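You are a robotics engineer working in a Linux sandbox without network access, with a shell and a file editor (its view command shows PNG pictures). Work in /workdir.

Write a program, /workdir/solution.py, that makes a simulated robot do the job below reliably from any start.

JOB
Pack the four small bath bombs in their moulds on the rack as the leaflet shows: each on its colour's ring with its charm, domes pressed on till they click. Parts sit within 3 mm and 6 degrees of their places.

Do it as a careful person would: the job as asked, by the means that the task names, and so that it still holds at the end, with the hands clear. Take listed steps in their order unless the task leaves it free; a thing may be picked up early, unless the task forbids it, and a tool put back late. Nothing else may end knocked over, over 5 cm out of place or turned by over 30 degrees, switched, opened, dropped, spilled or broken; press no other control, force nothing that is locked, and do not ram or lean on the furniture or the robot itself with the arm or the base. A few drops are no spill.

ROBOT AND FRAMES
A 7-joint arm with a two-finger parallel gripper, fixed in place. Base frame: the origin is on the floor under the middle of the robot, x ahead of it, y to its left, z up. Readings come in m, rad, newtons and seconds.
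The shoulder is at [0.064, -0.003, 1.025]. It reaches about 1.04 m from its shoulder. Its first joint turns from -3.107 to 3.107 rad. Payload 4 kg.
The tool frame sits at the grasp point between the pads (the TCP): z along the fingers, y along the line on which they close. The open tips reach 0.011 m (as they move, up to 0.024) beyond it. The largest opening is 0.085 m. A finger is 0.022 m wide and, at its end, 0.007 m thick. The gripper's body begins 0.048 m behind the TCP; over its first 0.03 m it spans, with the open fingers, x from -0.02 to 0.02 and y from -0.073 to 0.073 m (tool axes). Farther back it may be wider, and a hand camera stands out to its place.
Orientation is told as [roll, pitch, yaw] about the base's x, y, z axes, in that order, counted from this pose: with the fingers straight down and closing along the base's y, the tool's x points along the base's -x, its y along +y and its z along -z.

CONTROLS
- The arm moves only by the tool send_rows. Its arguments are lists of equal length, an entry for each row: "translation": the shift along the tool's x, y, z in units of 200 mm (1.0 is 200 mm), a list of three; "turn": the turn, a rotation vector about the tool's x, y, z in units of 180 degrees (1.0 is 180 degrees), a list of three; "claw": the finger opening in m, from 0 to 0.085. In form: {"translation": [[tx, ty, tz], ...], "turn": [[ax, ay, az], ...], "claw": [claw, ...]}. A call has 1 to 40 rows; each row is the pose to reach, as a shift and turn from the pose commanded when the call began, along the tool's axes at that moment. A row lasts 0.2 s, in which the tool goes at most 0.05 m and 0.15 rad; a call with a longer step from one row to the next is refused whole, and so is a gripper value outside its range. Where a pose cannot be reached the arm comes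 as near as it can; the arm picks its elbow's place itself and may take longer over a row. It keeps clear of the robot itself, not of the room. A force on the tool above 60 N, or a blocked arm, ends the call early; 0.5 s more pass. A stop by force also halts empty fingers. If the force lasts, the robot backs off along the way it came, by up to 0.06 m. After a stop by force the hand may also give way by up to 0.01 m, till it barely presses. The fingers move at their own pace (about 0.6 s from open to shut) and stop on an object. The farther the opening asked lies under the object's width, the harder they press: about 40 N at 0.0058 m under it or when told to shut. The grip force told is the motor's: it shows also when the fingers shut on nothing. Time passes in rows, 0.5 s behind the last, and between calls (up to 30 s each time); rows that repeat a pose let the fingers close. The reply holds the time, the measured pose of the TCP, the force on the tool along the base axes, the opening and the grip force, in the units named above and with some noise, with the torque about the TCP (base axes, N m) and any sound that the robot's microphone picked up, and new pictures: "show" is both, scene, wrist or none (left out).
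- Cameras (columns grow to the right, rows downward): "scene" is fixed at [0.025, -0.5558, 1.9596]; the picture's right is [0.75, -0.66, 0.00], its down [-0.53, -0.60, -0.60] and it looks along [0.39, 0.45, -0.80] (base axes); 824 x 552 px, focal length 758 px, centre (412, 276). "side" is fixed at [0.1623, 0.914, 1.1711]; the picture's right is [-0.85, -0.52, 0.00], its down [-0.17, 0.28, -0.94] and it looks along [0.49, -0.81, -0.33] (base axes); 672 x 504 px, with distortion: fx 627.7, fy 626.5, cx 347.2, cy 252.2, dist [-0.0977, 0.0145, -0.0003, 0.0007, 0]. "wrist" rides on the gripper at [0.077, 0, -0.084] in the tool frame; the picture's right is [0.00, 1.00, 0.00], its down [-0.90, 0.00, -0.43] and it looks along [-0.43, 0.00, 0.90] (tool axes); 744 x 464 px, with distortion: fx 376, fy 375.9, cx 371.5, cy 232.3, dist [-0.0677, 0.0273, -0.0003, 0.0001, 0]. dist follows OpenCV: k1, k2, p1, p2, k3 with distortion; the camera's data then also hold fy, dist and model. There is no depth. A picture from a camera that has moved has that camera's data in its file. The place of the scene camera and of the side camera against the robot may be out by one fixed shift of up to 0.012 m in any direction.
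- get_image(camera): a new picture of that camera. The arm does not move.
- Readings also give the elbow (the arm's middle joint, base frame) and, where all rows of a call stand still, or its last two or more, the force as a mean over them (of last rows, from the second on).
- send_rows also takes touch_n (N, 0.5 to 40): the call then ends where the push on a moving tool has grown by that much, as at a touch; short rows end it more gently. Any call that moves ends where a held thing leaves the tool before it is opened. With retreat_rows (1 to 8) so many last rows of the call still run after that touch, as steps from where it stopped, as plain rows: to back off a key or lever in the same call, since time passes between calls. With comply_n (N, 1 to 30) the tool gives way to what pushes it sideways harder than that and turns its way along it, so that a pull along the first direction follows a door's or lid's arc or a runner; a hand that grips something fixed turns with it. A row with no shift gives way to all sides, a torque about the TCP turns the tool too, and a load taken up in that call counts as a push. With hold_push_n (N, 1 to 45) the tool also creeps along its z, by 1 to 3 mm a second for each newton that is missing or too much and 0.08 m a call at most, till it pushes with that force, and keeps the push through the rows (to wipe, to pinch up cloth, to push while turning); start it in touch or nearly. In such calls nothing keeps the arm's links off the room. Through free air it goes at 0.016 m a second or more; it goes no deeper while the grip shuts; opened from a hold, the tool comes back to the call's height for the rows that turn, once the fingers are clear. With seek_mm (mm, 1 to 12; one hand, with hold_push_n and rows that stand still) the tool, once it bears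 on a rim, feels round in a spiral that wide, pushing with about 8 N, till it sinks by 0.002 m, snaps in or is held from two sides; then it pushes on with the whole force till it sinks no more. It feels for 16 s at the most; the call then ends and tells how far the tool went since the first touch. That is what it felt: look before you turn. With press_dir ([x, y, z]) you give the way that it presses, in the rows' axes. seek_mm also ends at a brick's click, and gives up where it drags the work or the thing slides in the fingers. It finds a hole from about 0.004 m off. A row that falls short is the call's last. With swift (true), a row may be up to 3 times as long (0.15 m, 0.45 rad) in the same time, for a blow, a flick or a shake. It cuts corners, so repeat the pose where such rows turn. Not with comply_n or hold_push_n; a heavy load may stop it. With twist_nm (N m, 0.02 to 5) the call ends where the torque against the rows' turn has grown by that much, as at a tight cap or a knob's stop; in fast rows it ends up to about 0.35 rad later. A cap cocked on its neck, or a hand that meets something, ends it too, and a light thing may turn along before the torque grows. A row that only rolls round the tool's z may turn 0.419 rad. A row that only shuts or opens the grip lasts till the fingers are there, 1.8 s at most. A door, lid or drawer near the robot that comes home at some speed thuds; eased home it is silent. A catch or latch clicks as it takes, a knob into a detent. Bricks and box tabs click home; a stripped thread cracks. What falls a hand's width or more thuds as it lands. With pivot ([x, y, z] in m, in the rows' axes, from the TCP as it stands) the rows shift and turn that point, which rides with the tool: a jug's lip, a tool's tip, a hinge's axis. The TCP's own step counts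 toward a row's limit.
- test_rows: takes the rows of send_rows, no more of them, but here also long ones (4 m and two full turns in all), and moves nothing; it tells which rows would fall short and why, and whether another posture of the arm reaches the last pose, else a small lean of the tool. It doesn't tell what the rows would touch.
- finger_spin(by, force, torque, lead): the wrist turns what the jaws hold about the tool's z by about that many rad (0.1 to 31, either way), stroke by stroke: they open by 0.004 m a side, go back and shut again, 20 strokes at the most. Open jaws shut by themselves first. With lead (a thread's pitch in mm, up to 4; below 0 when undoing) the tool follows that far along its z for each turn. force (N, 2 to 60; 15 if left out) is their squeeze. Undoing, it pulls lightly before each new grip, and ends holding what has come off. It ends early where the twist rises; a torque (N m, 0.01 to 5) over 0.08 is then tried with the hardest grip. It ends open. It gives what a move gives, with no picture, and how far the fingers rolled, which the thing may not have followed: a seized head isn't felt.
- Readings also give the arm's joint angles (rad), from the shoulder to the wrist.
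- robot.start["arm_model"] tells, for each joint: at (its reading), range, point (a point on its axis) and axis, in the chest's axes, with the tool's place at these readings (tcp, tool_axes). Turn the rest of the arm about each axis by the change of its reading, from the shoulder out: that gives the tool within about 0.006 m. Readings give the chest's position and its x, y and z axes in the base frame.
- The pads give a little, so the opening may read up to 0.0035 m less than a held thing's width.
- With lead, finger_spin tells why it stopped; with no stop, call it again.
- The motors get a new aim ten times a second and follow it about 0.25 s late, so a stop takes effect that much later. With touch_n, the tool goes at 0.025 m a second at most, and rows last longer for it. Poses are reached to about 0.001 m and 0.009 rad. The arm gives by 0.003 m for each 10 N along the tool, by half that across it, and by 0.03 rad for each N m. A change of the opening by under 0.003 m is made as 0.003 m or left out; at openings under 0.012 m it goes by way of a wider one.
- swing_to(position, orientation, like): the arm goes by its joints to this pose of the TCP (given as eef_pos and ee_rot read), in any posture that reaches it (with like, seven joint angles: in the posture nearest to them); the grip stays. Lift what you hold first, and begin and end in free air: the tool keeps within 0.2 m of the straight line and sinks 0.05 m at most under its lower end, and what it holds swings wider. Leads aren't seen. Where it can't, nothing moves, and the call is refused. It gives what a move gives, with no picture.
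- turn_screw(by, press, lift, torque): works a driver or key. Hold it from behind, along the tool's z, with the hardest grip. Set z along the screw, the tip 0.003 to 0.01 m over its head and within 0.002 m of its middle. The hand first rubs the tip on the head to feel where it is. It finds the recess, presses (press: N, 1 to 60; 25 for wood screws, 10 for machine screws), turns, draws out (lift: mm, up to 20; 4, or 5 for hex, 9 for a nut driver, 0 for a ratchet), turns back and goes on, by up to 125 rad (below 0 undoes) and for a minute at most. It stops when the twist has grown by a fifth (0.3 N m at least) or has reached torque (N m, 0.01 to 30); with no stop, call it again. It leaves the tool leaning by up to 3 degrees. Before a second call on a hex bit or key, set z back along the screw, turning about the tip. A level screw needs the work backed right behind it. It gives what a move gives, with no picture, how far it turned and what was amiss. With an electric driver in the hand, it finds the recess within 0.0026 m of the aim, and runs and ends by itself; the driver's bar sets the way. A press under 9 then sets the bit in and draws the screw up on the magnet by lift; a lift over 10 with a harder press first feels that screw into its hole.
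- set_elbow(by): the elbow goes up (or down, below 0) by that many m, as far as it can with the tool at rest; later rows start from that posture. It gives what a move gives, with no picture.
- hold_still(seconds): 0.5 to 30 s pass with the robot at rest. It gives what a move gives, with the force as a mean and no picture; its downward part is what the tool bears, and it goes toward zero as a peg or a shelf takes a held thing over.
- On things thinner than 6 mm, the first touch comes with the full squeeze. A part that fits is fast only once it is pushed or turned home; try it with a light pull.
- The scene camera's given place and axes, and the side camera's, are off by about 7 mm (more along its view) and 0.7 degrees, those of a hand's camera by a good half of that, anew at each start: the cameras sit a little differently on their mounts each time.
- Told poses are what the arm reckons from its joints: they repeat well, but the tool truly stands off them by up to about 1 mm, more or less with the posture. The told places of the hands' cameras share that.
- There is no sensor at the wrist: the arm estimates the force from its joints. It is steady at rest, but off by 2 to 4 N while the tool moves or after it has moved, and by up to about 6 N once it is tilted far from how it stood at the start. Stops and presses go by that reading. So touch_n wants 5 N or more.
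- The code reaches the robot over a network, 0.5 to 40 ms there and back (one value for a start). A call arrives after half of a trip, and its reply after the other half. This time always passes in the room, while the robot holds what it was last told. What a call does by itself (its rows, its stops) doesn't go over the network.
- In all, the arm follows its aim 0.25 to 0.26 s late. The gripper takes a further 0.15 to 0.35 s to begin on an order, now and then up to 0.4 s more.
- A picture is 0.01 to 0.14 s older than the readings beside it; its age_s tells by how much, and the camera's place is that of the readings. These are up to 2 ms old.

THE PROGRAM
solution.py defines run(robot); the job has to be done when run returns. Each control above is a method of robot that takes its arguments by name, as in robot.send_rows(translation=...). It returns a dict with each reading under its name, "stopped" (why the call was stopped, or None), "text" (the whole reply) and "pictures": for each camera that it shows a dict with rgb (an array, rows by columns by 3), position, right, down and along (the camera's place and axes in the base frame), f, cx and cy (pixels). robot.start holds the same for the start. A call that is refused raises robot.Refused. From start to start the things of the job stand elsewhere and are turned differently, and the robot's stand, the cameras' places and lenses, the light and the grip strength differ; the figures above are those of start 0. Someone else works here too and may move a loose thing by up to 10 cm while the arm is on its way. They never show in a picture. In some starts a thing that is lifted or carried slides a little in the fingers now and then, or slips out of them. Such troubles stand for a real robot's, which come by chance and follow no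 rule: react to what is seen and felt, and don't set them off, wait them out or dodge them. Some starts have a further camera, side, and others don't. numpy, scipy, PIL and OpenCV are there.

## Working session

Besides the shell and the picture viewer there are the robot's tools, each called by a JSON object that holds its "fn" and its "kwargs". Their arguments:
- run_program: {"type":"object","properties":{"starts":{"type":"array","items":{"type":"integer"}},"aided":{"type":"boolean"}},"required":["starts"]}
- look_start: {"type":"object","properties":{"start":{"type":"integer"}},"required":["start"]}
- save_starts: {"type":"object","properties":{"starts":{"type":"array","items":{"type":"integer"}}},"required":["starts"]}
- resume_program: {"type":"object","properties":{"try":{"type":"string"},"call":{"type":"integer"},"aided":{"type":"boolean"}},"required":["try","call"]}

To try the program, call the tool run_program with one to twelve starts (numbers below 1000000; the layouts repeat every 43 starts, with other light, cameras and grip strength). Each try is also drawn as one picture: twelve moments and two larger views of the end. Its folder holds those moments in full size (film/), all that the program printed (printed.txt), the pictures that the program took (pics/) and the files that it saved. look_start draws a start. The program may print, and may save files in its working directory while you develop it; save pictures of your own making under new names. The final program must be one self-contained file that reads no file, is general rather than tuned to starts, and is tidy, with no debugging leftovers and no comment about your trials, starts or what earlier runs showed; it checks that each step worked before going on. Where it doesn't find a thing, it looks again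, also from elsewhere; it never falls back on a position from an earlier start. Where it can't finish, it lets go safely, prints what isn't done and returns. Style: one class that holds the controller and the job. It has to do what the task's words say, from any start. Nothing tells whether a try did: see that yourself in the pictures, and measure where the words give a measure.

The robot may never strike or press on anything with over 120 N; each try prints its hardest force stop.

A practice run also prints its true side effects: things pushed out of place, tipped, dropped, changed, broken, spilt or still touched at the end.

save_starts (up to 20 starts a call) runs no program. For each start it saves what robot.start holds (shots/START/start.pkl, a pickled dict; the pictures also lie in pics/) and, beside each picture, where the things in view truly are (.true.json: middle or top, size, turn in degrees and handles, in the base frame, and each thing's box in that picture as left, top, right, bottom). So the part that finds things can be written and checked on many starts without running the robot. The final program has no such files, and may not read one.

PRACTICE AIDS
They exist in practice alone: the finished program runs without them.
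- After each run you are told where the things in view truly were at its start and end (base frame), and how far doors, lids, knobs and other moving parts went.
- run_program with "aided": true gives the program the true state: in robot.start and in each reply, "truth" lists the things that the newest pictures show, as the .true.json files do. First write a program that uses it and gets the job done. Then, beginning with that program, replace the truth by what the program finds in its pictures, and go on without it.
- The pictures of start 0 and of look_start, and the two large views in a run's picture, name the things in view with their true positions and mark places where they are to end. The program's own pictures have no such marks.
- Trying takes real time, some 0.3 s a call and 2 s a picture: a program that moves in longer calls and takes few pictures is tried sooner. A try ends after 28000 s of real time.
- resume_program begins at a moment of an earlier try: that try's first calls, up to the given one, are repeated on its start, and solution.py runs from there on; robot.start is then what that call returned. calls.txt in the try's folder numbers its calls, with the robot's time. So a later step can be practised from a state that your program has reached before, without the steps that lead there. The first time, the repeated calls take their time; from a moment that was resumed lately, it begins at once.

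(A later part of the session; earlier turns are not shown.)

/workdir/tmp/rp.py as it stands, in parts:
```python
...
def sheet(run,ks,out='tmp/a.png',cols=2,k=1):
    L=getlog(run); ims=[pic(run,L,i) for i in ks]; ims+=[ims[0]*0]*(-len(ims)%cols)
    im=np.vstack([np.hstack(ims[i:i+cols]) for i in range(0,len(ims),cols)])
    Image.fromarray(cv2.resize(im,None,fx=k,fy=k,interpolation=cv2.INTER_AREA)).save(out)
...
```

{"fn": "run_program", "kwargs": {"starts": [117,118,119,120,121,122,123,125,126,127], "aided": true}}

```text
start 117: the program ran to its end; ended at 726 s after 270 calls; force stops 0; side effects: none; picture: runs/025_start117/film.png
truly, at the start (base frame, m): mould rack middle [0.718, -0.052, 0.749], turned -86.0 degrees; mould cup middle [0.619, -0.21, 0.758], turned -90.0 degrees; small pink bath ball middle [0.661, 0.173, 0.767], turned -90.0 degrees; red heart charm middle [0.572, 0.264, 0.759], turned -163.0 degrees; mould cup middle [0.619, -0.297, 0.758], turned -90.0 degrees; small yellow bath ball middle [0.661, 0.321, 0.767], turned -90.0 degrees; purple flower charm middle [0.595, 0.176, 0.756], turned -90.0 degrees; mould cup middle [0.619, -0.384, 0.758], turned -90.0 degrees; small green bath ball middle [0.661, 0.099, 0.767], turned -90.0 degrees; orange star charm middle [0.598, 0.372, 0.748], turned -139.0 degrees; mould cup middle [0.611, -0.491, 0.758], turned 117.0 degrees; small blue bath ball middle [0.661, 0.247, 0.767], turned -90.0 degrees; teal fish charm middle [0.595, 0.108, 0.756], turned -90.0 degrees; mould dome middle [0.705, -0.21, 0.769], turned -90.0 degrees; mould dome middle [0.705, -0.297, 0.769], turned -90.0 degrees; mould dome middle [0.705, -0.384, 0.769], turned -90.0 degrees
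truly, at the end (base frame, m): mould rack middle [0.718, -0.052, 0.749], turned -86.0 degrees; mould cup middle [0.764, -0.092, 0.765], turned -169.0 degrees; small pink bath ball middle [0.758, -0.007, 0.782], turned -177.0 degrees; red heart charm middle [0.758, -0.007, 0.806], turned -89.0 degrees; mould cup middle [0.759, -0.007, 0.765], turned -178.0 degrees; small yellow bath ball middle [0.765, -0.092, 0.782], turned -72.0 degrees; purple flower charm middle [0.765, -0.092, 0.806], turned -90.0 degrees; mould cup middle [0.679, -0.098, 0.765], turned -176.0 degrees; small green bath ball middle [0.673, -0.011, 0.782], turned 109.0 degrees; orange star charm middle [0.674, -0.01, 0.806], turned -14.0 degrees; mould cup middle [0.673, -0.012, 0.765], turned 32.0 degrees; small blue bath ball middle [0.678, -0.098, 0.782], turned -26.0 degrees; teal fish charm middle [0.678, -0.098, 0.806], turned -90.0 degrees; mould dome middle [0.764, -0.092, 0.797], turned -132.0 degrees; mould dome middle [0.759, -0.007, 0.797], turned -98.0 degrees; mould dome middle [0.679, -0.098, 0.797], turned -161.0 degrees
All four bath bombs are packed.
EVENTS
189   542   misplacement fish 0.79 [0.6,0.1,-0.2] 5.9
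packed 16 calls 271 pics 117 time 726.4

start 118: the program ran to its end; ended at 791 s after 270 calls; force stops 0; side effects: none; picture: runs/025_start118/film.png
truly, at the start (base frame, m): mould rack middle [0.645, -0.006, 0.749], turned -89.0 degrees; mould cup middle [0.583, -0.164, 0.758], turned -89.0 degrees; small pink bath ball middle [0.611, 0.223, 0.767], turned -90.0 degrees; red heart charm middle [0.545, 0.294, 0.756], turned -90.0 degrees; mould cup middle [0.584, -0.251, 0.758], turned -89.0 degrees; small yellow bath ball middle [0.611, 0.371, 0.767], turned -90.0 degrees; purple flower charm middle [0.522, 0.198, 0.759], turned 82.0 degrees; mould cup middle [0.586, -0.338, 0.758], turned -89.0 degrees; small green bath ball middle [0.611, 0.149, 0.767], turned -90.0 degrees; orange star charm middle [0.532, 0.394, 0.753], turned -2.0 degrees; mould cup middle [0.568, -0.43, 0.758], turned -1.0 degrees; small blue bath ball middle [0.611, 0.297, 0.767], turned -90.0 degrees; teal fish charm middle [0.545, 0.158, 0.756], turned -90.0 degrees; mould dome middle [0.68, -0.157, 0.769], turned -87.0 degrees; mould dome middle [0.67, -0.249, 0.769], turned -89.0 degrees; mould dome middle [0.672, -0.336, 0.769], turned -89.0 degrees
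truly, at the end (base frame, m): mould rack middle [0.645, -0.006, 0.749], turned -89.0 degrees; mould cup middle [0.69, -0.049, 0.765], turned -179.0 degrees; small pink bath ball middle [0.688, 0.038, 0.782], turned 121.0 degrees; red heart charm middle [0.688, 0.038, 0.806], turned -89.0 degrees; mould cup middle [0.688, 0.038, 0.765], turned -179.0 degrees; small yellow bath ball middle [0.69, -0.049, 0.782], turned 106.0 degrees; purple flower charm middle [0.69, -0.048, 0.806], turned -149.0 degrees; mould cup middle [0.603, -0.05, 0.765], turned -177.0 degrees; small green bath ball middle [0.602, 0.036, 0.782], turned 31.0 degrees; orange star charm middle [0.603, 0.035, 0.806], turned -161.0 degrees; mould cup middle [0.602, 0.036, 0.765], turned -91.0 degrees; small blue bath ball middle [0.604, -0.05, 0.782], turned 136.0 degrees; teal fish charm middle [0.604, -0.051, 0.806], turned -92.0 degrees; mould dome middle [0.69, -0.049, 0.797], turned -146.0 degrees; mould dome middle [0.688, 0.038, 0.797], turned -88.0 degrees; mould dome middle [0.603, -0.05, 0.797], turned 47.0 degrees
All four bath bombs are packed.
EVENTS
119   370   misplacement pink ball 1.04 [2.3,2.0,-0.6] 6.2
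167   513   at grasp False [1.6,2.3,1.9] misfit=0.59 support=0.87 lead=1.00 sure=1.00 n1 star [533.3,392.3,753
168   515   ! pick failed star
173   535   at grasp False [1.4,2.5,1.7] misfit=0.60 support=0.87 lead=1.00 sure=1.00 n1 star [533.1,392.0,753
174   536   ! pick failed star
190   584   misplacement heart 0.9 [0.4,0.2,-0.2] 8.3
packed 16 calls 271 pics 126 time 790.7

start 119: the program ran to its end; ended at 800 s after 279 calls; force stops 0; side effects: none; picture: runs/025_start119/film.png
truly, at the start (base frame, m): mould rack middle [0.705, 0.05, 0.749], turned -90.0 degrees; mould cup middle [0.619, -0.11, 0.758], turned -90.0 degrees; small pink bath ball middle [0.661, 0.273, 0.767], turned -90.0 degrees; red heart charm middle [0.574, 0.432, 0.759], turned -125.0 degrees; mould cup middle [0.594, -0.188, 0.758], turned 160.0 degrees; small yellow bath ball middle [0.661, 0.421, 0.767], turned -90.0 degrees; purple flower charm middle [0.595, 0.276, 0.756], turned -90.0 degrees; mould cup middle [0.619, -0.284, 0.758], turned -90.0 degrees; small green bath ball middle [0.661, 0.199, 0.767], turned -90.0 degrees; orange star charm middle [0.662, 0.526, 0.748], turned 133.0 degrees; mould cup middle [0.619, -0.371, 0.758], turned -90.0 degrees; small blue bath ball middle [0.661, 0.347, 0.767], turned -90.0 degrees; teal fish charm middle [0.577, 0.221, 0.755], turned 144.0 degrees; mould dome middle [0.705, -0.11, 0.769], turned -90.0 degrees; mould dome middle [0.705, -0.197, 0.769], turned -90.0 degrees; mould dome middle [0.705, -0.284, 0.769], turned -90.0 degrees
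truly, at the end (base frame, m): mould rack middle [0.705, 0.05, 0.749], turned -90.0 degrees; mould cup middle [0.749, 0.093, 0.765], turned 149.0 degrees; small pink bath ball middle [0.749, 0.094, 0.782], turned 31.0 degrees; red heart charm middle [0.748, 0.094, 0.806], turned -90.0 degrees; mould cup middle [0.749, 0.006, 0.765], turned 69.0 degrees; small yellow bath ball middle [0.748, 0.006, 0.782], turned -134.0 degrees; purple flower charm middle [0.748, 0.006, 0.806], turned 31.0 degrees; mould cup middle [0.663, 0.093, 0.765], turned 180.0 degrees; small green bath ball middle [0.663, 0.094, 0.782], turned 105.0 degrees; orange star charm middle [0.663, 0.092, 0.806], turned -162.0 degrees; mould cup middle [0.663, 0.007, 0.765], turned -180.0 degrees; small blue bath ball middle [0.663, 0.006, 0.782], turned 105.0 degrees; teal fish charm middle [0.663, 0.006, 0.806], turned -90.0 degrees; mould dome middle [0.749, 0.093, 0.797], turned 105.0 degrees; mould dome middle [0.749, 0.006, 0.797], turned -30.0 degrees; mould dome middle [0.663, 0.093, 0.797], turned -135.0 degrees
All four bath bombs are packed.
EVENTS
 89   275   at grasp False None none yellow ball [663.0,420.4,767.2] t1.3 | err [2.0,-0.6,0.2] t0
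 90   277   ! pick failed yellow ball
119   354   inspect False 2 green ball [663.9,92.4,781.8] t0.2 | err [1.9,-1.6,-0.2] t0 none
121   360   inspect False 2 green ball [663.5,92.8,781.8] t0.2 | err [1.5,-1.2,-0.2] t0 none
123   369 stock [663.5,92.8,739.2] tray [637.3,310.3,749.2]
125   381 stock [651.8,-251.2,739.2] tray [637.3,310.3,749.2]
127   392 stock [626.8,338.8,739.2] tray [637.7,310.5,749.2]
129   403 stock [646.8,48.8,739.2] tray [637.7,310.5,749.2]
145   454   misplacement green ball 0.72 [-0.8,1.5,1.7] 1.8
packed 16 calls 280 pics 135 time 800.2

start 120: the program ran to its end; ended at 713 s after 261 calls; force stops 0; side effects: none; picture: runs/025_start120/film.png
truly, at the start (base frame, m): mould rack middle [0.714, -0.043, 0.749], turned -90.0 degrees; mould cup middle [0.639, -0.209, 0.758], turned -90.0 degrees; small pink bath ball middle [0.661, 0.173, 0.767], turned -90.0 degrees; red heart charm middle [0.595, 0.244, 0.756], turned -90.0 degrees; mould cup middle [0.64, -0.296, 0.758], turned -90.0 degrees; small yellow bath ball middle [0.661, 0.321, 0.767], turned -90.0 degrees; purple flower charm middle [0.595, 0.176, 0.756], turned -90.0 degrees; mould cup middle [0.641, -0.383, 0.758], turned -90.0 degrees; small green bath ball middle [0.661, 0.099, 0.767], turned -90.0 degrees; orange star charm middle [0.596, 0.312, 0.756], turned -90.0 degrees; mould cup middle [0.641, -0.47, 0.758], turned -90.0 degrees; small blue bath ball middle [0.661, 0.247, 0.767], turned -90.0 degrees; teal fish charm middle [0.577, 0.115, 0.755], turned -106.0 degrees; mould dome middle [0.725, -0.208, 0.769], turned -90.0 degrees; mould dome middle [0.726, -0.295, 0.769], turned -90.0 degrees; mould dome middle [0.727, -0.382, 0.769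], turned -90.0 degrees
truly, at the end (base frame, m): mould rack middle [0.686, -0.055, 0.749], turned -91.0 degrees; mould cup middle [0.73, -0.012, 0.765], turned 180.0 degrees; small pink bath ball middle [0.73, -0.012, 0.782], turned 119.0 degrees; red heart charm middle [0.73, -0.012, 0.806], turned -91.0 degrees; mould cup middle [0.729, -0.098, 0.765], turned -179.0 degrees; small yellow bath ball middle [0.73, -0.097, 0.782], turned -16.0 degrees; purple flower charm middle [0.73, -0.098, 0.806], turned 88.0 degrees; mould cup middle [0.644, -0.011, 0.765], turned 180.0 degrees; small green bath ball middle [0.645, -0.012, 0.782], turned -76.0 degrees; orange star charm middle [0.645, -0.013, 0.806], turned -163.0 degrees; mould cup middle [0.643, -0.096, 0.765], turned -150.0 degrees; small blue bath ball middle [0.643, -0.098, 0.782], turned 164.0 degrees; teal fish charm middle [0.643, -0.098, 0.806], turned -91.0 degrees; mould dome middle [0.73, -0.012, 0.797], turned -49.0 degrees; mould dome middle [0.729, -0.098, 0.797], turned -45.0 degrees; mould dome middle [0.644, -0.011, 0.797], turned 105.0 degrees
All four bath bombs are packed.
EVENTS
 72   209   misplacement cup 0.84 [-2.1,-0.3,1.9] 3.5
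packed 16 calls 262 pics 116 time 713.5

start 121: the program ran to its end; ended at 901 s after 321 calls; force stops 0; side effects: none; picture: runs/025_start121/film.png
truly, at the start (base frame, m): mould rack middle [0.706, 0.052, 0.749], turned -93.0 degrees; mould cup middle [0.628, -0.107, 0.758], turned -88.0 degrees; small pink bath ball middle [0.661, 0.284, 0.767], turned -88.0 degrees; red heart charm middle [0.593, 0.353, 0.756], turned -88.0 degrees; mould cup middle [0.631, -0.194, 0.758], turned -88.0 degrees; small yellow bath ball middle [0.657, 0.432, 0.767], turned -88.0 degrees; purple flower charm middle [0.595, 0.285, 0.756], turned -88.0 degrees; mould cup middle [0.633, -0.281, 0.758], turned -88.0 degrees; small green bath ball middle [0.663, 0.21, 0.767], turned -88.0 degrees; orange star charm middle [0.574, 0.431, 0.755], turned -64.0 degrees; mould cup middle [0.646, -0.355, 0.758], turned 172.0 degrees; small blue bath ball middle [0.659, 0.358, 0.767], turned -88.0 degrees; teal fish charm middle [0.579, 0.197, 0.758], turned 105.0 degrees; mould dome middle [0.714, -0.105, 0.769], turned -88.0 degrees; mould dome middle [0.717, -0.192, 0.769], turned -88.0 degrees; mould dome middle [0.719, -0.279, 0.769], turned -88.0 degrees
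truly, at the end (base frame, m): mould rack middle [0.706, 0.052, 0.749], turned -93.0 degrees; mould cup middle [0.752, 0.093, 0.765], turned 150.0 degrees; small pink bath ball middle [0.752, 0.093, 0.782], turned 164.0 degrees; red heart charm middle [0.752, 0.093, 0.806], turned -94.0 degrees; mould cup middle [0.748, 0.008, 0.765], turned 178.0 degrees; small yellow bath ball middle [0.747, 0.008, 0.782], turned -135.0 degrees; purple flower charm middle [0.748, 0.007, 0.806], turned 149.0 degrees; mould cup middle [0.666, 0.098, 0.765], turned -180.0 degrees; small green bath ball middle [0.666, 0.098, 0.782], turned 103.0 degrees; orange star charm middle [0.666, 0.098, 0.806], turned -21.0 degrees; mould cup middle [0.662, 0.011, 0.765], turned 80.0 degrees; small blue bath ball middle [0.662, 0.012, 0.782], turned 165.0 degrees; teal fish charm middle [0.662, 0.011, 0.806], turned -92.0 degrees; mould dome middle [0.752, 0.093, 0.797], turned -1.0 degrees; mould dome middle [0.748, 0.008, 0.797], turned 168.0 degrees; mould dome middle [0.666, 0.098, 0.797], turned 165.0 degrees
All four bath bombs are packed.
EVENTS
 24    89   set down False [0.0,0.1,4.2]
 41   129   set down False [-0.3,0.1,3.8]
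121   349   ! stopped stopped in row 5: the held thing left the tool; the commanded pose is 
121   349   ! lost blue ball [660.8,353.2,868.5]
124   359   plan cost 47.7 w 46.0 spare 14.0 lean 44->53 seated False lift 0 cpu 0.6
146   421   misplacement blue ball 14.94 [0.2,0.4,-0.4] 89.6
146   421   plan cost 35.1 w 46.0 spare 14.0 lean 2->47 seated False lift 0 cpu 0.1
157   454   plan cost 45.5 w 46.0 spare 14.0 lean 35->53 seated False lift 0 cpu 0.5
179   525   misplacement blue ball 0.86 [-0.3,1.0,0.6] 5.1
215   628 stock [636.6,319.6,740.1] tray [636.8,320.0,750.2]
packed 16 calls 322 pics 143 time 901.3

start 122: the program ran to its end; ended at 766 s after 257 calls; force stops 0; side effects: none; picture: runs/025_start122/film.png
truly, at the start (base frame, m): mould rack middle [0.565, 0.005, 0.749], turned -89.0 degrees; mould cup middle [0.478, -0.151, 0.758], turned -90.0 degrees; small pink bath ball middle [0.511, 0.223, 0.767], turned -90.0 degrees; red heart charm middle [0.422, 0.275, 0.759], turned -160.0 degrees; mould cup middle [0.477, -0.238, 0.758], turned -90.0 degrees; small yellow bath ball middle [0.511, 0.371, 0.767], turned -90.0 degrees; purple flower charm middle [0.445, 0.226, 0.756], turned -90.0 degrees; mould cup middle [0.458, -0.328, 0.758], turned -41.0 degrees; small green bath ball middle [0.511, 0.149, 0.767], turned -90.0 degrees; orange star charm middle [0.446, 0.362, 0.756], turned -90.0 degrees; mould cup middle [0.476, -0.412, 0.758], turned -90.0 degrees; small blue bath ball middle [0.511, 0.297, 0.767], turned -90.0 degrees; teal fish charm middle [0.421, 0.168, 0.759], turned 148.0 degrees; mould dome middle [0.564, -0.151, 0.769], turned -90.0 degrees; mould dome middle [0.563, -0.238, 0.769], turned -90.0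 degrees; mould dome middle [0.563, -0.325, 0.769], turned -90.0 degrees
truly, at the end (base frame, m): mould rack middle [0.565, 0.005, 0.749], turned -89.0 degrees; mould cup middle [0.609, -0.037, 0.765], turned -178.0 degrees; small pink bath ball middle [0.608, 0.049, 0.782], turned 151.0 degrees; red heart charm middle [0.608, 0.049, 0.806], turned -90.0 degrees; mould cup middle [0.608, 0.049, 0.765], turned -179.0 degrees; small yellow bath ball middle [0.61, -0.037, 0.782], turned 32.0 degrees; purple flower charm middle [0.61, -0.037, 0.806], turned -28.0 degrees; mould cup middle [0.523, -0.038, 0.765], turned 170.0 degrees; small green bath ball middle [0.522, 0.048, 0.782], turned 106.0 degrees; orange star charm middle [0.523, 0.046, 0.806], turned -161.0 degrees; mould cup middle [0.521, 0.048, 0.765], turned 136.0 degrees; small blue bath ball middle [0.522, -0.038, 0.782], turned 102.0 degrees; teal fish charm middle [0.523, -0.038, 0.806], turned -88.0 degrees; mould dome middle [0.609, -0.037, 0.797], turned 163.0 degrees; mould dome middle [0.608, 0.049, 0.797], turned -44.0 degrees; mould dome middle [0.523, -0.038, 0.797], turned 61.0 degrees
All four bath bombs are packed.
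EVENTS
 76   257   ! pick failed yellow ball
packed 16 calls 258 pics 116 time 765.6

start 123: the program ran to its end; ended at 787 s after 284 calls; force stops 0; side effects: none; picture: runs/025_start123/film.png
truly, at the start (base frame, m): mould rack middle [0.655, 0.05, 0.749], turned -90.0 degrees; mould cup middle [0.557, -0.106, 0.758], turned -88.0 degrees; small pink bath ball middle [0.611, 0.273, 0.767], turned -90.0 degrees; red heart charm middle [0.527, 0.321, 0.755], turned -161.0 degrees; mould cup middle [0.56, -0.193, 0.758], turned -88.0 degrees; small yellow bath ball middle [0.611, 0.421, 0.767], turned -90.0 degrees; purple flower charm middle [0.545, 0.276, 0.756], turned -90.0 degrees; mould cup middle [0.562, -0.28, 0.758], turned -88.0 degrees; small green bath ball middle [0.611, 0.199, 0.767], turned -90.0 degrees; orange star charm middle [0.541, 0.448, 0.754], turned -97.0 degrees; mould cup middle [0.544, -0.381, 0.758], turned 111.0 degrees; small blue bath ball middle [0.611, 0.347, 0.767], turned -90.0 degrees; teal fish charm middle [0.521, 0.176, 0.759], turned 169.0 degrees; mould dome middle [0.643, -0.104, 0.769], turned -88.0 degrees; mould dome middle [0.646, -0.191, 0.769], turned -88.0 degrees; mould dome middle [0.648, -0.278, 0.769], turned -88.0 degrees
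truly, at the end (base frame, m): mould rack middle [0.655, 0.05, 0.749], turned -90.0 degrees; mould cup middle [0.699, 0.007, 0.765], turned 158.0 degrees; small pink bath ball middle [0.699, 0.092, 0.782], turned 30.0 degrees; red heart charm middle [0.698, 0.092, 0.806], turned -93.0 degrees; mould cup middle [0.699, 0.093, 0.765], turned 166.0 degrees; small yellow bath ball middle [0.699, 0.007, 0.782], turned 30.0 degrees; purple flower charm middle [0.699, 0.007, 0.806], turned -29.0 degrees; mould cup middle [0.613, 0.007, 0.765], turned -171.0 degrees; small green bath ball middle [0.613, 0.093, 0.782], turned -29.0 degrees; orange star charm middle [0.613, 0.092, 0.806], turned 128.0 degrees; mould cup middle [0.613, 0.093, 0.765], turned 21.0 degrees; small blue bath ball middle [0.612, 0.007, 0.782], turned 30.0 degrees; teal fish charm middle [0.613, 0.006, 0.806], turned -89.0 degrees; mould dome middle [0.699, 0.007, 0.797], turned 31.0 degrees; mould dome middle [0.699, 0.093, 0.797], turned -133.0 degrees; mould dome middle [0.613, 0.007, 0.797], turned 107.0 degrees
All four bath bombs are packed.
EVENTS
175   516   misplacement star 0.71 [1.5,-0.7,0.8] 5.2
188   558   misplacement fish 4.01 [-0.8,-0.0,0.4] 24.1
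202   592   misplacement heart 1.2 [-1.5,-0.4,1.7] 11.1
204   600   misplacement heart 0.76 [-0.5,-0.2,0.7] 5.7
packed 16 calls 285 pics 123 time 786.8

start 125: the program ran to its end; ended at 744 s after 265 calls; force stops 0; side effects: none; picture: runs/025_start125/film.png
truly, at the start (base frame, m): mould rack middle [0.691, -0.103, 0.749], turned -89.0 degrees; mould cup middle [0.619, -0.256, 0.758], turned -90.0 degrees; small pink bath ball middle [0.661, 0.123, 0.767], turned -90.0 degrees; red heart charm middle [0.595, 0.194, 0.756], turned -90.0 degrees; mould cup middle [0.619, -0.343, 0.758], turned -90.0 degrees; small yellow bath ball middle [0.661, 0.271, 0.767], turned -90.0 degrees; purple flower charm middle [0.595, 0.126, 0.756], turned -90.0 degrees; mould cup middle [0.6, -0.424, 0.758], turned 84.0 degrees; small green bath ball middle [0.661, 0.049, 0.767], turned -90.0 degrees; orange star charm middle [0.649, 0.326, 0.749], turned 179.0 degrees; mould cup middle [0.619, -0.517, 0.758], turned -90.0 degrees; small blue bath ball middle [0.661, 0.197, 0.767], turned -90.0 degrees; teal fish charm middle [0.576, 0.056, 0.759], turned 174.0 degrees; mould dome middle [0.705, -0.256, 0.769], turned -90.0 degrees; mould dome middle [0.705, -0.343, 0.769], turned -90.0 degrees; mould dome middle [0.705, -0.43, 0.769], turned -90.0 degrees
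truly, at the end (base frame, m): mould rack middle [0.628, -0.107, 0.749], turned -89.0 degrees; mould cup middle [0.673, -0.149, 0.765], turned -179.0 degrees; small pink bath ball middle [0.671, -0.063, 0.782], turned -89.0 degrees; red heart charm middle [0.671, -0.063, 0.806], turned -88.0 degrees; mould cup middle [0.671, -0.063, 0.765], turned -179.0 degrees; small yellow bath ball middle [0.672, -0.148, 0.782], turned -119.0 degrees; purple flower charm middle [0.672, -0.148, 0.806], turned 30.0 degrees; mould cup middle [0.586, -0.151, 0.765], turned -20.0 degrees; small green bath ball middle [0.584, -0.066, 0.782], turned 33.0 degrees; orange star charm middle [0.585, -0.066, 0.806], turned -18.0 degrees; mould cup middle [0.584, -0.066, 0.765], turned -178.0 degrees; small blue bath ball middle [0.587, -0.151, 0.782], turned 106.0 degrees; teal fish charm middle [0.588, -0.151, 0.806], turned -89.0 degrees; mould dome middle [0.673, -0.149, 0.797], turned -118.0 degrees; mould dome middle [0.671, -0.063, 0.797], turned 31.0 degrees; mould dome middle [0.586, -0.151, 0.797], turned 107.0 degrees
All four bath bombs are packed.
EVENTS
 58   187   fallen cup [619.6,-517.7,758.1] t0.9 | err [0.6,-0.7,0.1] t0 support=1.00 agreement=0.99 sure=1.00
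184   540   misplacement heart 1.07 [0.5,0.3,-0.9] 9.7
242   688 stock [583.6,-65.9,739.7] tray [635.1,159.2,749.7]
244   694 stock [572.8,-407.7,739.7] tray [635.1,159.2,749.7]
packed 16 calls 266 pics 121 time 743.5

start 126: the program ran to its end; ended at 752 s after 263 calls; force stops 0; side effects: none; picture: runs/025_start126/film.png
truly, at the start (base frame, m): mould rack middle [0.61, -0.05, 0.749], turned -93.0 degrees; mould cup middle [0.545, -0.206, 0.758], turned -89.0 degrees; small pink bath ball middle [0.56, 0.19, 0.767], turned -89.0 degrees; red heart charm middle [0.476, 0.213, 0.758], turned -151.0 degrees; mould cup middle [0.546, -0.293, 0.758], turned -89.0 degrees; small yellow bath ball middle [0.559, 0.338, 0.767], turned -89.0 degrees; purple flower charm middle [0.477, 0.143, 0.758], turned 137.0 degrees; mould cup middle [0.547, -0.38, 0.758], turned -89.0 degrees; small green bath ball middle [0.561, 0.116, 0.767], turned -89.0 degrees; orange star charm middle [0.48, 0.358, 0.754], turned 152.0 degrees; mould cup middle [0.537, -0.469, 0.758], turned -6.0 degrees; small blue bath ball middle [0.56, 0.264, 0.767], turned -89.0 degrees; teal fish charm middle [0.471, 0.098, 0.759], turned -164.0 degrees; mould dome middle [0.631, -0.205, 0.769], turned -89.0 degrees; mould dome middle [0.624, -0.295, 0.769], turned 4.0 degrees; mould dome middle [0.633, -0.379, 0.769], turned -89.0 degrees
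truly, at the end (base frame, m): mould rack middle [0.61, -0.05, 0.749], turned -93.0 degrees; mould cup middle [0.655, -0.009, 0.765], turned -137.0 degrees; small pink bath ball middle [0.655, -0.01, 0.782], turned 28.0 degrees; red heart charm middle [0.655, -0.01, 0.806], turned -92.0 degrees; mould cup middle [0.651, -0.095, 0.765], turned 179.0 degrees; small yellow bath ball middle [0.651, -0.094, 0.782], turned 103.0 degrees; purple flower charm middle [0.651, -0.094, 0.806], turned -33.0 degrees; mould cup middle [0.569, -0.005, 0.765], turned 179.0 degrees; small green bath ball middle [0.57, -0.005, 0.782], turned 103.0 degrees; orange star charm middle [0.571, -0.006, 0.806], turned -164.0 degrees; mould cup middle [0.565, -0.09, 0.765], turned -69.0 degrees; small blue bath ball middle [0.565, -0.09, 0.782], turned -32.0 degrees; teal fish charm middle [0.565, -0.09, 0.806], turned -92.0 degrees; mould dome middle [0.655, -0.009, 0.797], turned 102.0 degrees; mould dome middle [0.651, -0.095, 0.797], turned 136.0 degrees; mould dome middle [0.569, -0.005, 0.797], turned 119.0 degrees
All four bath bombs are packed.
EVENTS
154   457 stock [533.3,227.0,739.4] tray [533.6,226.5,749.4]
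186   552   misplacement flower 0.86 [-1.1,0.4,0.5] 7.8
packed 16 calls 264 pics 117 time 751.6

start 127: the program ran to its end; ended at 722 s after 256 calls; force stops 0; side effects: none; picture: runs/025_start127/film.png
truly, at the start (base frame, m): mould rack middle [0.705, 0.0, 0.749], turned -90.0 degrees; mould cup middle [0.619, -0.154, 0.758], turned -94.0 degrees; small pink bath ball middle [0.661, 0.223, 0.767], turned -90.0 degrees; red heart charm middle [0.59, 0.425, 0.748], turned 178.0 degrees; mould cup middle [0.613, -0.241, 0.758], turned -94.0 degrees; small yellow bath ball middle [0.661, 0.371, 0.767], turned -90.0 degrees; purple flower charm middle [0.595, 0.226, 0.756], turned -90.0 degrees; mould cup middle [0.607, -0.327, 0.758], turned -94.0 degrees; small green bath ball middle [0.661, 0.149, 0.767], turned -90.0 degrees; orange star charm middle [0.596, 0.362, 0.756], turned -90.0 degrees; mould cup middle [0.601, -0.414, 0.758], turned -94.0 degrees; small blue bath ball middle [0.661, 0.297, 0.767], turned -90.0 degrees; teal fish charm middle [0.577, 0.141, 0.755], turned -157.0 degrees; mould dome middle [0.705, -0.16, 0.769], turned -94.0 degrees; mould dome middle [0.709, -0.249, 0.769], turned 91.0 degrees; mould dome middle [0.693, -0.333, 0.769], turned -94.0 degrees
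truly, at the end (base frame, m): mould rack middle [0.705, 0.0, 0.749], turned -90.0 degrees; mould cup middle [0.749, 0.043, 0.765], turned 176.0 degrees; small pink bath ball middle [0.748, 0.044, 0.782], turned 30.0 degrees; red heart charm middle [0.748, 0.044, 0.806], turned -90.0 degrees; mould cup middle [0.749, -0.044, 0.765], turned 176.0 degrees; small yellow bath ball middle [0.749, -0.043, 0.782], turned 135.0 degrees; purple flower charm middle [0.749, -0.043, 0.806], turned 150.0 degrees; mould cup middle [0.663, 0.043, 0.765], turned 176.0 degrees; small green bath ball middle [0.663, 0.043, 0.782], turned 30.0 degrees; orange star charm middle [0.662, 0.043, 0.806], turned 54.0 degrees; mould cup middle [0.663, -0.043, 0.765], turned 176.0 degrees; small blue bath ball middle [0.663, -0.044, 0.782], turned 30.0 degrees; teal fish charm middle [0.663, -0.043, 0.806], turned -91.0 degrees; mould dome middle [0.749, -0.044, 0.797], turned -49.0 degrees; mould dome middle [0.749, 0.043, 0.797], turned 136.0 degrees; mould dome middle [0.663, -0.043, 0.797], turned 87.0 degrees
All four bath bombs are packed.
EVENTS

packed 16 calls 257 pics 117 time 722.4
```

```bash
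cd /workdir; grep -n "^ *[0-9]* *[0-9]* rack" runs/025_start117/trace.txt | cut -c1-200; awk '/BRING charm/{f=1} f{print} /BRING dome/{if(f)exit}' runs/025_start117/trace.txt | grep -v guarded | cut -c1-200 | head -70
```

```text
11: 16    52 rack [718.5,-52.8,758.1] -86.1 table 740.1 mount [1.1,0.4,8.2,0.3,4.1,6.8] white [189. 183. 175.] leaflet None
129   376 BRING charm yellow
132   386   inspect True 3 flower [595.3,176.0,756.0] t0.8 y30 | err [0.3,-0.0,0.0] t0 y-90 misfit=0.46 support=0.96 lead=0.40 sure=1.00 n3
132   386   plan cost 3.1 w 25.6 spare 14.0 lean 7->7 seated True lift 0.0 cpu 1.7
134   393   at grasp True [-0.1,0.0,-0.2] misfit=0.26 support=1.00 lead=1.00 sure=1.00 n1 flower [595.3,176.0,756.0] t0.8 y30 | err [0.3,-0.0,0.0] t0 y-90
135   395     claw 20.1 26.0 20.7
136   398   rack True [-0.6,-0.4,-0.0]
136   398   in hand [0.0,-0.2,0.2] 1.9 misfit=0.25 support=1.00 lead=1.00 sure=1.00 n1 flower [764.0,-92.4,833.3] t1.7 y35 | err [-0.0,-0.4,0.3] t1 y-86
139   403   set down True [-0.1,-0.3,-0.1]
140   404     claw 35.0 34.8 0.1
143   413   inspect True 2 flower [764.7,-92.5,806.2] t1.1 y32 | err [0.7,-0.5,0.2] t0 y-88 misfit=0.40 support=0.99 lead=1.00 sure=1.00 n2
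143   413   misplacement flower 0.3 [0.5,-0.4,0.1] 2.0
143   413 BRING charm pink
146   424   inspect True 3 heart [572.4,263.4,759.0] t1.1 y-162 | err [0.4,-0.6,0.0] t0 y-163 misfit=0.45 support=0.99 lead=0.25 sure=1.00 n2
146   424   plan cost 1.2 w 22.7 spare 14.0 lean 7->7 seated True lift 0.0 cpu 1.9
148   434   at grasp True [-0.5,-0.6,0.6] misfit=0.40 support=0.96 lead=1.00 sure=1.00 n1 heart [572.4,263.4,759.0] t1.1 y-162 | err [0.4,-0.6,0.0] t0 y-163
149   436     claw 17.2 23.1 19.8
151   445   rack True [-0.2,-0.7,0.0]
151   445   in hand [0.0,0.0,0.0] 0.0 none heart [758.3,-5.9,833.1] t0.1 y-86 | err [0.3,0.1,0.1] t1 y-88
155   451   set down True [0.3,-0.4,-0.1]
156   452     claw 32.1 32.4 0.3
159   461   inspect True 2 heart [759.3,-6.8,806.3] t3.6 y-89 | err [1.3,-0.8,0.3] t0 y-88 misfit=0.74 support=0.86 lead=1.00 sure=1.00 n2
159   461   misplacement heart 0.66 [0.9,0.0,0.1] 4.8
159   461 BRING charm blue
162   470   inspect True 3 fish [595.4,106.9,755.2] t0.2 y-91 | err [0.4,-1.1,-0.8] t0 y-90 misfit=0.69 support=0.88 lead=0.43 sure=1.00 n3
162   470   plan cost 2.7 w 15.6 spare 14.0 lean 0->0 seated True lift 0.0 cpu 0.8
164   476   at grasp True [0.1,-0.0,0.2] misfit=0.47 support=0.98 lead=1.00 sure=1.00 n1 fish [595.4,106.9,755.2] t0.2 y-91 | err [0.4,-1.1,-0.8] t0 y-90
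165   477     claw 10.1 16.0 22.8
166   480   in hand [0.0,0.0,0.0] 0.0 none fish [677.4,-98.7,831.9] t0.5 y-86 | err [0.4,-0.7,-1.1] t1 y-89
168   484   set down True [0.7,-0.2,-0.9]
169   486     claw 25.0 25.2 0.0
172   494   inspect True 2 fish [679.2,-98.3,805.7] t1.4 y-90 | err [0.2,-0.3,-0.3] t0 y-90 misfit=0.34 support=1.00 lead=1.00 sure=1.00 n2
172   494   misplacement fish 0.63 [0.8,-0.1,-0.4] 3.9
172   494 BRING charm green
175   504   inspect True 3 star [598.3,373.0,747.4] t5.1 y79 | err [0.3,1.0,-0.6] t0 y-139 misfit=0.87 support=0.80 lead=0.29 sure=1.00 n3
175   504   plan cost 1.1 w 23.9 spare 14.0 lean 5->0 seated True lift 0.0 cpu 1.4
177   512   at grasp True [-0.3,-1.0,1.4] misfit=1.07 support=0.66 lead=1.00 sure=0.00 n1 star [598.3,373.0,747.4] t5.1 y79 | err [0.3,1.0,-0.6] t0 y-139
178   514     claw 18.4 25.6 27.4
179   518   in hand [0.4,0.2,-0.6] 2.3 misfit=0.65 support=0.89 lead=1.00 sure=1.00 n1 star [673.9,-11.4,831.8] t1.2 y-160 | err [-0.1,-1.4,-0.2] t4 y-16
183   524   set down True [-0.0,0.6,0.3]
184   525     claw 34.6 34.5 0.0
187   534   inspect True 2 star [673.6,-11.8,806.2] t1.7 y-158 | err [0.6,-0.8,0.2] t0 y-14 misfit=0.36 support=0.98 lead=1.00 sure=1.00 n2
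187   534   misplacement star 0.29 [0.8,0.4,0.0] 1.7
187   534 REVIEW charm
189   542   misplacement heart 0.44 [0.4,0.2,-0.8] 2.9
189   542   misplacement flower 0.46 [0.5,-0.3,0.3] 4.0
189   542   misplacement star 0.43 [0.8,0.5,-1.2] 0.7
189   542   misplacement fish 0.79 [0.6,0.1,-0.2] 5.9
189   542 BRING dome yellow
```

```bash
cd /workdir; grep -n "^ *[0-9]* *[0-9]* rack" runs/025_start119/trace.txt | cut -c1-200; awk '/BRING ball/{f=1} f{print} /BRING charm/{if(f)exit}' runs/025_start119/trace.txt | grep -v "guarded\|claw" | cut -c1-170 | head -90; cat tmp/t11.py tmp/rp.py
```

```text
11: 16    51 rack [707.3,49.1,757.2] -90.2 table 739.2 mount [-0.4,-4.9,-9.6,-1.8,-0.0,2.0] white [255. 243. 218.] leaflet None
 71   223 BRING ball pink
 73   231   inspect True 2 pink ball [663.9,271.9,767.1] t1.5 | err [2.9,-1.1,0.1] t0 support=0.78 sure=1.00 n0
 73   231   plan cost 3.5 w 46.0 spare 14.0 lean 2->0 seated True lift 1.5 cpu 0.4
 75   238   at grasp True [-1.1,-0.3,-0.6] support=0.84 sure=1.00 n0 pink ball [663.9,271.9,767.1] t1.5 | err [2.9,-1.1,0.1] t0
 77   245   rack True [-1.0,0.6,0.0]
 77   245   in hand [0.2,0.3,0.4] 0.0 support=0.78 sure=1.00 n0 pink ball [751.7,91.8,835.5] t0.4 | err [1.7,-0.2,-0.5] t2
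 81   252   set down True [-0.2,0.4,0.3]
 84   258   rack True [0.9,-0.6,0.0]
 85   261   inspect True 2 pink ball [750.6,92.9,781.5] t0.7 | err [2.6,-1.1,-0.5] t0 support=0.76 sure=1.00 n0
 85   261   misplacement pink ball 0.37 [0.1,1.1,0.3] 0.7
 85   261 BRING ball yellow
 87   268   inspect True 2 yellow ball [663.0,420.4,767.2] t1.3 | err [2.0,-0.6,0.2] t0 support=0.94 sure=1.00 n0
 87   268   plan cost 5.6 w 46.0 spare 14.0 lean 8->7 seated True lift 3.0 cpu 0.3
 89   275   at grasp False None none yellow ball [663.0,420.4,767.2] t1.3 | err [2.0,-0.6,0.2] t0
 90   277   ! pick failed yellow ball
 92   283   inspect True 2 yellow ball [663.3,420.6,766.9] t0.9 | err [2.3,-0.4,-0.1] t0 support=0.88 sure=1.00 n0
 92   283   plan cost 5.6 w 46.0 spare 14.0 lean 8->7 seated True lift 3.0 cpu 0.3
 94   291   at grasp True [0.1,0.6,-0.4] support=0.93 sure=1.00 n0 yellow ball [663.3,420.6,766.9] t0.9 | err [2.3,-0.4,-0.1] t0
 96   297   in hand [0.1,0.1,0.6] 0.0 support=0.79 sure=1.00 n0 yellow ball [750.9,6.5,838.3] t0.3 | err [2.9,-1.5,-0.7] t3
100   304   set down True [-0.2,-0.1,1.1]
104   314   inspect True 2 yellow ball [750.6,5.6,781.3] t1.9 | err [3.6,-1.4,-0.7] t0 support=0.71 sure=1.00 n0
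104   314   misplacement yellow ball 0.32 [0.3,0.0,0.2] 1.9
104   314 BRING ball green
107   322   inspect True 3 green ball [663.4,198.3,766.8] t0.8 | err [2.4,-0.7,-0.2] t0 support=0.79 sure=1.00 n0
107   322   plan cost 3.0 w 46.0 spare 14.0 lean 1->0 seated True lift 0.0 cpu 0.4
109   329   at grasp True [0.0,-0.5,-0.4] support=0.86 sure=1.00 n0 green ball [663.4,198.3,766.8] t0.8 | err [2.4,-0.7,-0.2] t0
111   338   rack True [-0.7,0.3,0.0]
111   338   in hand [0.0,0.0,0.0] 0.0 none green ball [665.8,91.5,836.5] t0.1 | err [1.8,-0.5,-0.5] t1
115   344   set down True [-0.1,0.4,0.7]
119   354   inspect False 2 green ball [663.9,92.4,781.8] t0.2 | err [1.9,-1.6,-0.2] t0 none
121   360   inspect False 2 green ball [663.5,92.8,781.8] t0.2 | err [1.5,-1.2,-0.2] t0 none
123   369 stock [663.5,92.8,739.2] tray [637.3,310.3,749.2]
123   369       dome [707.2,-198.7,768.6] t0.4 | err [2.2,-1.7,-0.4] t0
123   369       blue ball [664.2,346.8,765.3] t0.7 | err [3.2,-0.2,-1.7] t0
123   369       fish [579.1,221.5,753.3] t11.4 y144 | err [2.1,0.5,-1.7] t8 y143
123   369       dome [706.5,-110.7,767.5] t0.9 | err [1.5,-0.7,-1.5] t0
123   369       flower [597.5,275.7,754.6] t1.9 y90 | err [2.5,-0.3,-1.4] t0 y-90
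125   381 stock [651.8,-251.2,739.2] tray [637.3,310.3,749.2]
125   381       dome [706.8,-372.6,769.2] t0.3 | err [1.8,-88.6,0.2] t0
125   381       dome [707.1,-285.5,769.0] t0.2 | err [2.1,-1.5,-0.0] t0
125   381       dome [707.5,-111.4,769.0] t0.3 | err [2.5,-1.4,-0.0] t0
125   381       dome [707.7,-198.5,768.5] t0.6 | err [2.7,-1.5,-0.5] t0
127   392 stock [626.8,338.8,739.2] tray [637.7,310.5,749.2]
127   392       blue ball [664.3,347.0,765.9] t0.6 | err [3.3,0.0,-1.1] t0
127   392       fish [579.3,220.8,753.0] t8.7 y145 | err [2.3,-0.2,-2.0] t8 y143
127   392       flower [597.6,276.3,753.1] t1.3 y-151 | err [2.6,0.3,-2.9] t0 y-90
127   392       star [667.2,529.7,746.3] t6.9 y61 | err [5.2,3.7,-1.7] t0 y133
127   392       heart [577.5,433.4,757.3] t15.5 y-124 | err [3.5,1.4,-1.7] t13 y-125
129   403 stock [646.8,48.8,739.2] tray [637.7,310.5,749.2]
129   403       blue ball [664.3,347.0,765.9] t0.6 | err [3.3,0.0,-1.1] t0
129   403       dome [707.1,-198.0,769.2] t0.6 | err [2.1,-1.0,0.2] t0
129   403       dome [707.4,-111.0,769.3] t0.4 | err [2.4,-1.0,0.3] t0
129   403       fish [580.4,222.1,752.8] t12.6 y145 | err [3.4,1.1,-2.2] t8 y143
129   403       flower [598.4,276.1,754.3] t4.0 y31 | err [3.4,0.1,-1.7] t0 y-90
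129   403       green ball [668.1,91.1,780.7] t6.9 | err [6.1,-2.9,-1.3] t0
131   411   inspect True 2 green ball [663.6,93.4,780.9] t1.3 | err [1.6,-0.6,-1.1] t0 support=0.81 sure=1.00 n0
131   411   misplacement green ball 0.33 [0.0,1.0,-0.2] 1.3
131   411 BRING ball blue
133   418   inspect True 2 blue ball [662.6,347.0,769.5] t1.2 | err [1.6,-0.0,2.5] t0 support=0.56 sure=1.00 n0
133   418   plan cost 3.0 w 46.0 spare 14.0 lean 1->0 seated True lift 1.5 cpu 0.3
135   424   at grasp True [0.6,-1.4,-1.9] support=0.84 sure=1.00 n0 blue ball [662.6,347.0,769.5] t1.2 | err [1.6,-0.0,2.5] t0
137   434   in hand [1.1,-0.0,3.8] 0.0 support=0.83 sure=1.00 n0 blue ball [662.6,6.9,831.4] t0.2 | err [1.6,-1.1,-0.6] t1
139   438   set down True [0.3,-0.3,-0.1]
143   447   inspect True 2 blue ball [664.7,5.0,781.5] t1.1 | err [2.7,-1.0,-0.5] t0 support=0.55 sure=1.00 n0
143   447   misplacement blue ball 0.53 [1.0,-1.2,0.3] 1.1
143   447 REVIEW ball
145   454   rack True [0.8,-0.9,0.0]
145   454   misplacement pink ball 0.65 [-0.4,1.6,1.4] 1.0
145   454   misplacement yellow ball 0.64 [-1.4,0.7,1.5] 1.4
145   454   misplacement green ball 0.72 [-0.8,1.5,1.7] 1.8
145   454   misplacement blue ball 0.66 [0.2,0.9,2.3] 1.4
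145   454 BRING charm pink
from tmp.rp import *
def at(run,k):
    "packer calibrated as in the run"
    import re
    t=open(f'runs/{run}/printed.txt').read(); m=re.search(r'rack (\[[^\]]*\]) (\S+) table \S+ mount (\[[^\]]*\]) white \[([^\]]*)\]',t)
    b=blank(); b.parts=[]; b.held=None; b.packed={}; b.rack=pose(np.array(eval(m[1]))/1e3,rot(UP*float(m[2])*DEG)); b.table=b.rack.p[2]-.018; b.mount=np.array(eval(m[3]))/1e3; b.white=np.array(m[4].split(),float)
    L=getlog(run); return b,[dev(b,reply(run,L,i)) for i in k]
if __name__=='__main__':
  for c,k in (('yellow',(78,79)),('pink',(90,91)),('blue',(102,103))):
    b,S=at('013_start3',k); seat=b.seat('ball',c); f=b.fit_part(c+' ball',S,seat,NEAR); print(c,(f.p-seat.p)*1e3,lean_to(f.R[:,2])/DEG,f.support)
    ims=[]
    for s in S:
        im=cv2.resize(s.raw,None,fx=5,fy=5,interpolation=cv2.INTER_CUBIC); o=(-.4,-.4)
        draw(im,s,b.ball_outline(s,f),(255,0,0),5,o); draw(im,s,placed(f,circle(HOLE_RADIUS,BALL_RADIUS)),(0,0,255),5,o)
        u,v=(b.project(s,f.p)*5).astype(int); ims.append(np.pad(im,((400,400),(400,400),(0,0)))[v+50:v+750,u+50:u+750])
    if c!='blue': R=globals().get('R',[])+[np.hstack(ims)]
  Image.fromarray(np.vstack(R)).save('tmp/a.png')
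  for k in (22,35,49,61,20,33,47,59):
    b,(s,)=at('013_start3',[k]); t=min([t for t in s.truth if 'cup' in t['name']],key=lambda t:np.linalg.norm(t['centre']-b.tool.p))
    g=pose(np.add(t['centre'],[0,.0014,0])); f=b.fit_part('cup',[s],g,NEAR); print(k,f and ((f.p-g.p).round(4)*1e3,round(tilt(f.R)/DEG,1),f.support))
# replay helpers
from tmp.off import *
from PIL import Image
def getlog(run): return pickle.load(open(f'runs/{run}/log.pkl','rb'))
def pic(run,L,k):
    import glob
    F=sorted(glob.glob(f'runs/{run}/pics/*_wrist.png'),key=lambda f:int(f.split('/')[-1].split('_')[0]))
    return np.array(Image.open(F[sum('wrist' in (r.get('pictures') or {}) for _,_,r in L[:k])]).convert('RGB'))
def sheet(run,ks,out='tmp/a.png',cols=2,k=1):
    L=getlog(run); ims=[pic(run,L,i) for i in ks]; ims+=[ims[0]*0]*(-len(ims)%cols)
    im=np.vstack([np.hstack(ims[i:i+cols]) for i in range(0,len(ims),cols)])
    Image.fromarray(cv2.resize(im,None,fx=k,fy=k,interpolation=cv2.INTER_AREA)).save(out)
def reply(run,L,k):
    r=dict(L[k][2]); r['pictures']={c:dict(v,rgb=pic(run,L,k)) for c,v in r['pictures'].items() if c=='wrist'}
    return r
class Stop(Exception): pass
class Replay:
    class Refused(Exception): pass
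    def __init__(s,run,until=10**9): s.run=run; s.L=getlog(run); s.k=0; s.until=until; s.start=reply(run,s.L,0)
    def __getattr__(s,name):
        def call(**kw):
            s.k+=1
            if s.k>s.until or s.k>=len(s.L): raise Stop()
            assert s.L[s.k][0]==name,(s.k,name)
            if 'refused' in s.L[s.k][2]: raise s.Refused(s.L[s.k][2]['refused'])
            return reply(s.run,s.L,s.k)
        return call
```

```bash
cd /workdir; sed -i "s#t=open(f'runs/{run}/printed.txt').read()#t=open(f'runs/{run}/'+('trace.txt' if run>='025' else 'printed.txt')).read()#" tmp/t11.py; python - <<'EOF'
from tmp.rp import *
sheet('025_start119',[3,89,118,119,120,121],cols=2)
EOF
head -14 runs/025_start119/trace.txt | cut -c1-200; cat tmp/v6.py | head -40
```

```text
  0     0   home
  9    30   rack True [-0.5,-1.6,0.0]
 10    33   rack True [-4.3,-6.0,0.0]
 11    38   rack True [-10.9,10.2,0.0]
 12    42   rack True [5.9,3.0,-0.0]
 12    42   mount 4 1.0 [-0.5,-4.9,-9.4,-1.5,0.2,2.4]
 14    48     guarded free [-0.1,0.9,-0.3] [ 1.4 -1.6  0.2]
 15    50     guarded TOUCH [0.2,0.4,12.3] [0.7 0.4 2.9]
 15    50   feel 0.3 [0.2,0.4,0.3] lean 0 [0.7 0.4 2.9]
 15    50   mount 4 1.0 [-0.4,-4.9,-9.6,-1.8,-0.0,2.0]
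 16    51 rack [707.3,49.1,757.2] -90.2 table 739.2 mount [-0.4,-4.9,-9.6,-1.8,-0.0,2.0] white [255. 243. 218.] leaflet None
 18    61 stock [652.3,-250.9,739.2] tray None
 18    61       cup [620.7,-285.4,757.0] t0.7 | err [1.7,-1.4,-1.0] t0
 18    61       cup [620.5,-372.5,757.3] t0.6 | err [1.5,-1.5,-0.7] t0
from tmp.v3 import *
import glob,re,sys
for run in [r.split('/')[-1] for g in sys.argv[1:] for r in sorted(glob.glob('runs/'+g))]:
    L=getlog(run); t=open(f'runs/{run}/printed.txt').read()
    m=re.search(r'rack (\[[^\]]*\]) (\S+) table .* leaflet (\S+)',t)
    b=blank(); b.parts=[]; b.held=None
    rack=np.array(eval(m[1]))/1e3
    lf=eval(m[3]); b.leaflet=lf and pose(np.array(lf)/1e3,rot(UP*-90*DEG)@rot([90*DEG-LEAFLET_LEAN,0,0]))
    leaf=b.obstacles()[1:]
    jug=b.block(pose(rack+[.07+.5,-.39,0]),[.5,.28],.165,.06); far=b.block(pose(rack+[.75,0,0]),[.5,1],.45); low=b.block(pose(rack+[.595,0,0]),[.5,1],.05)
    G=[];H=[]
    for k,(n,kw,r) in enumerate(L):
        if 'eef_pos' not in r: continue
        R=Ro.from_euler('xyz',r['ee_rot']).as_matrix()@FINGERS_DOWN
        w=np.array(r['eef_pos'])-HAND*R[:,2]; e=np.array(r['elbow']); s=np.linspace(0,1,15)[:,None]
        P=np.vstack([SHOULDER+(e-SHOULDER)*s,e+(w-e)*s])
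        G.append([k,e[2]]+[b.gap(P,o,.055).min() for o in (leaf,[jug],[far])])
        x=rows(L,k) if k else None
        if x: H.append([k]+[b.hand_gap(*x,r['width'],o).min() for o in (leaf,[jug],[far],[low])])
    G=np.array(G);H=np.array(H)
    print(run,'leaflet' if lf else 'NO LEAFLET','arm: elbow z %.2f'%G[:,1].min(),[(int(G[:,i].min()*1e3),int(G[G[:,i].argmin(),0])) for i in(2,3,4)],'hand',[(int(H[:,i].min()*1e3),int(H[H[:,i].argmin(),0])) for i in(1,2,3,4)])
```

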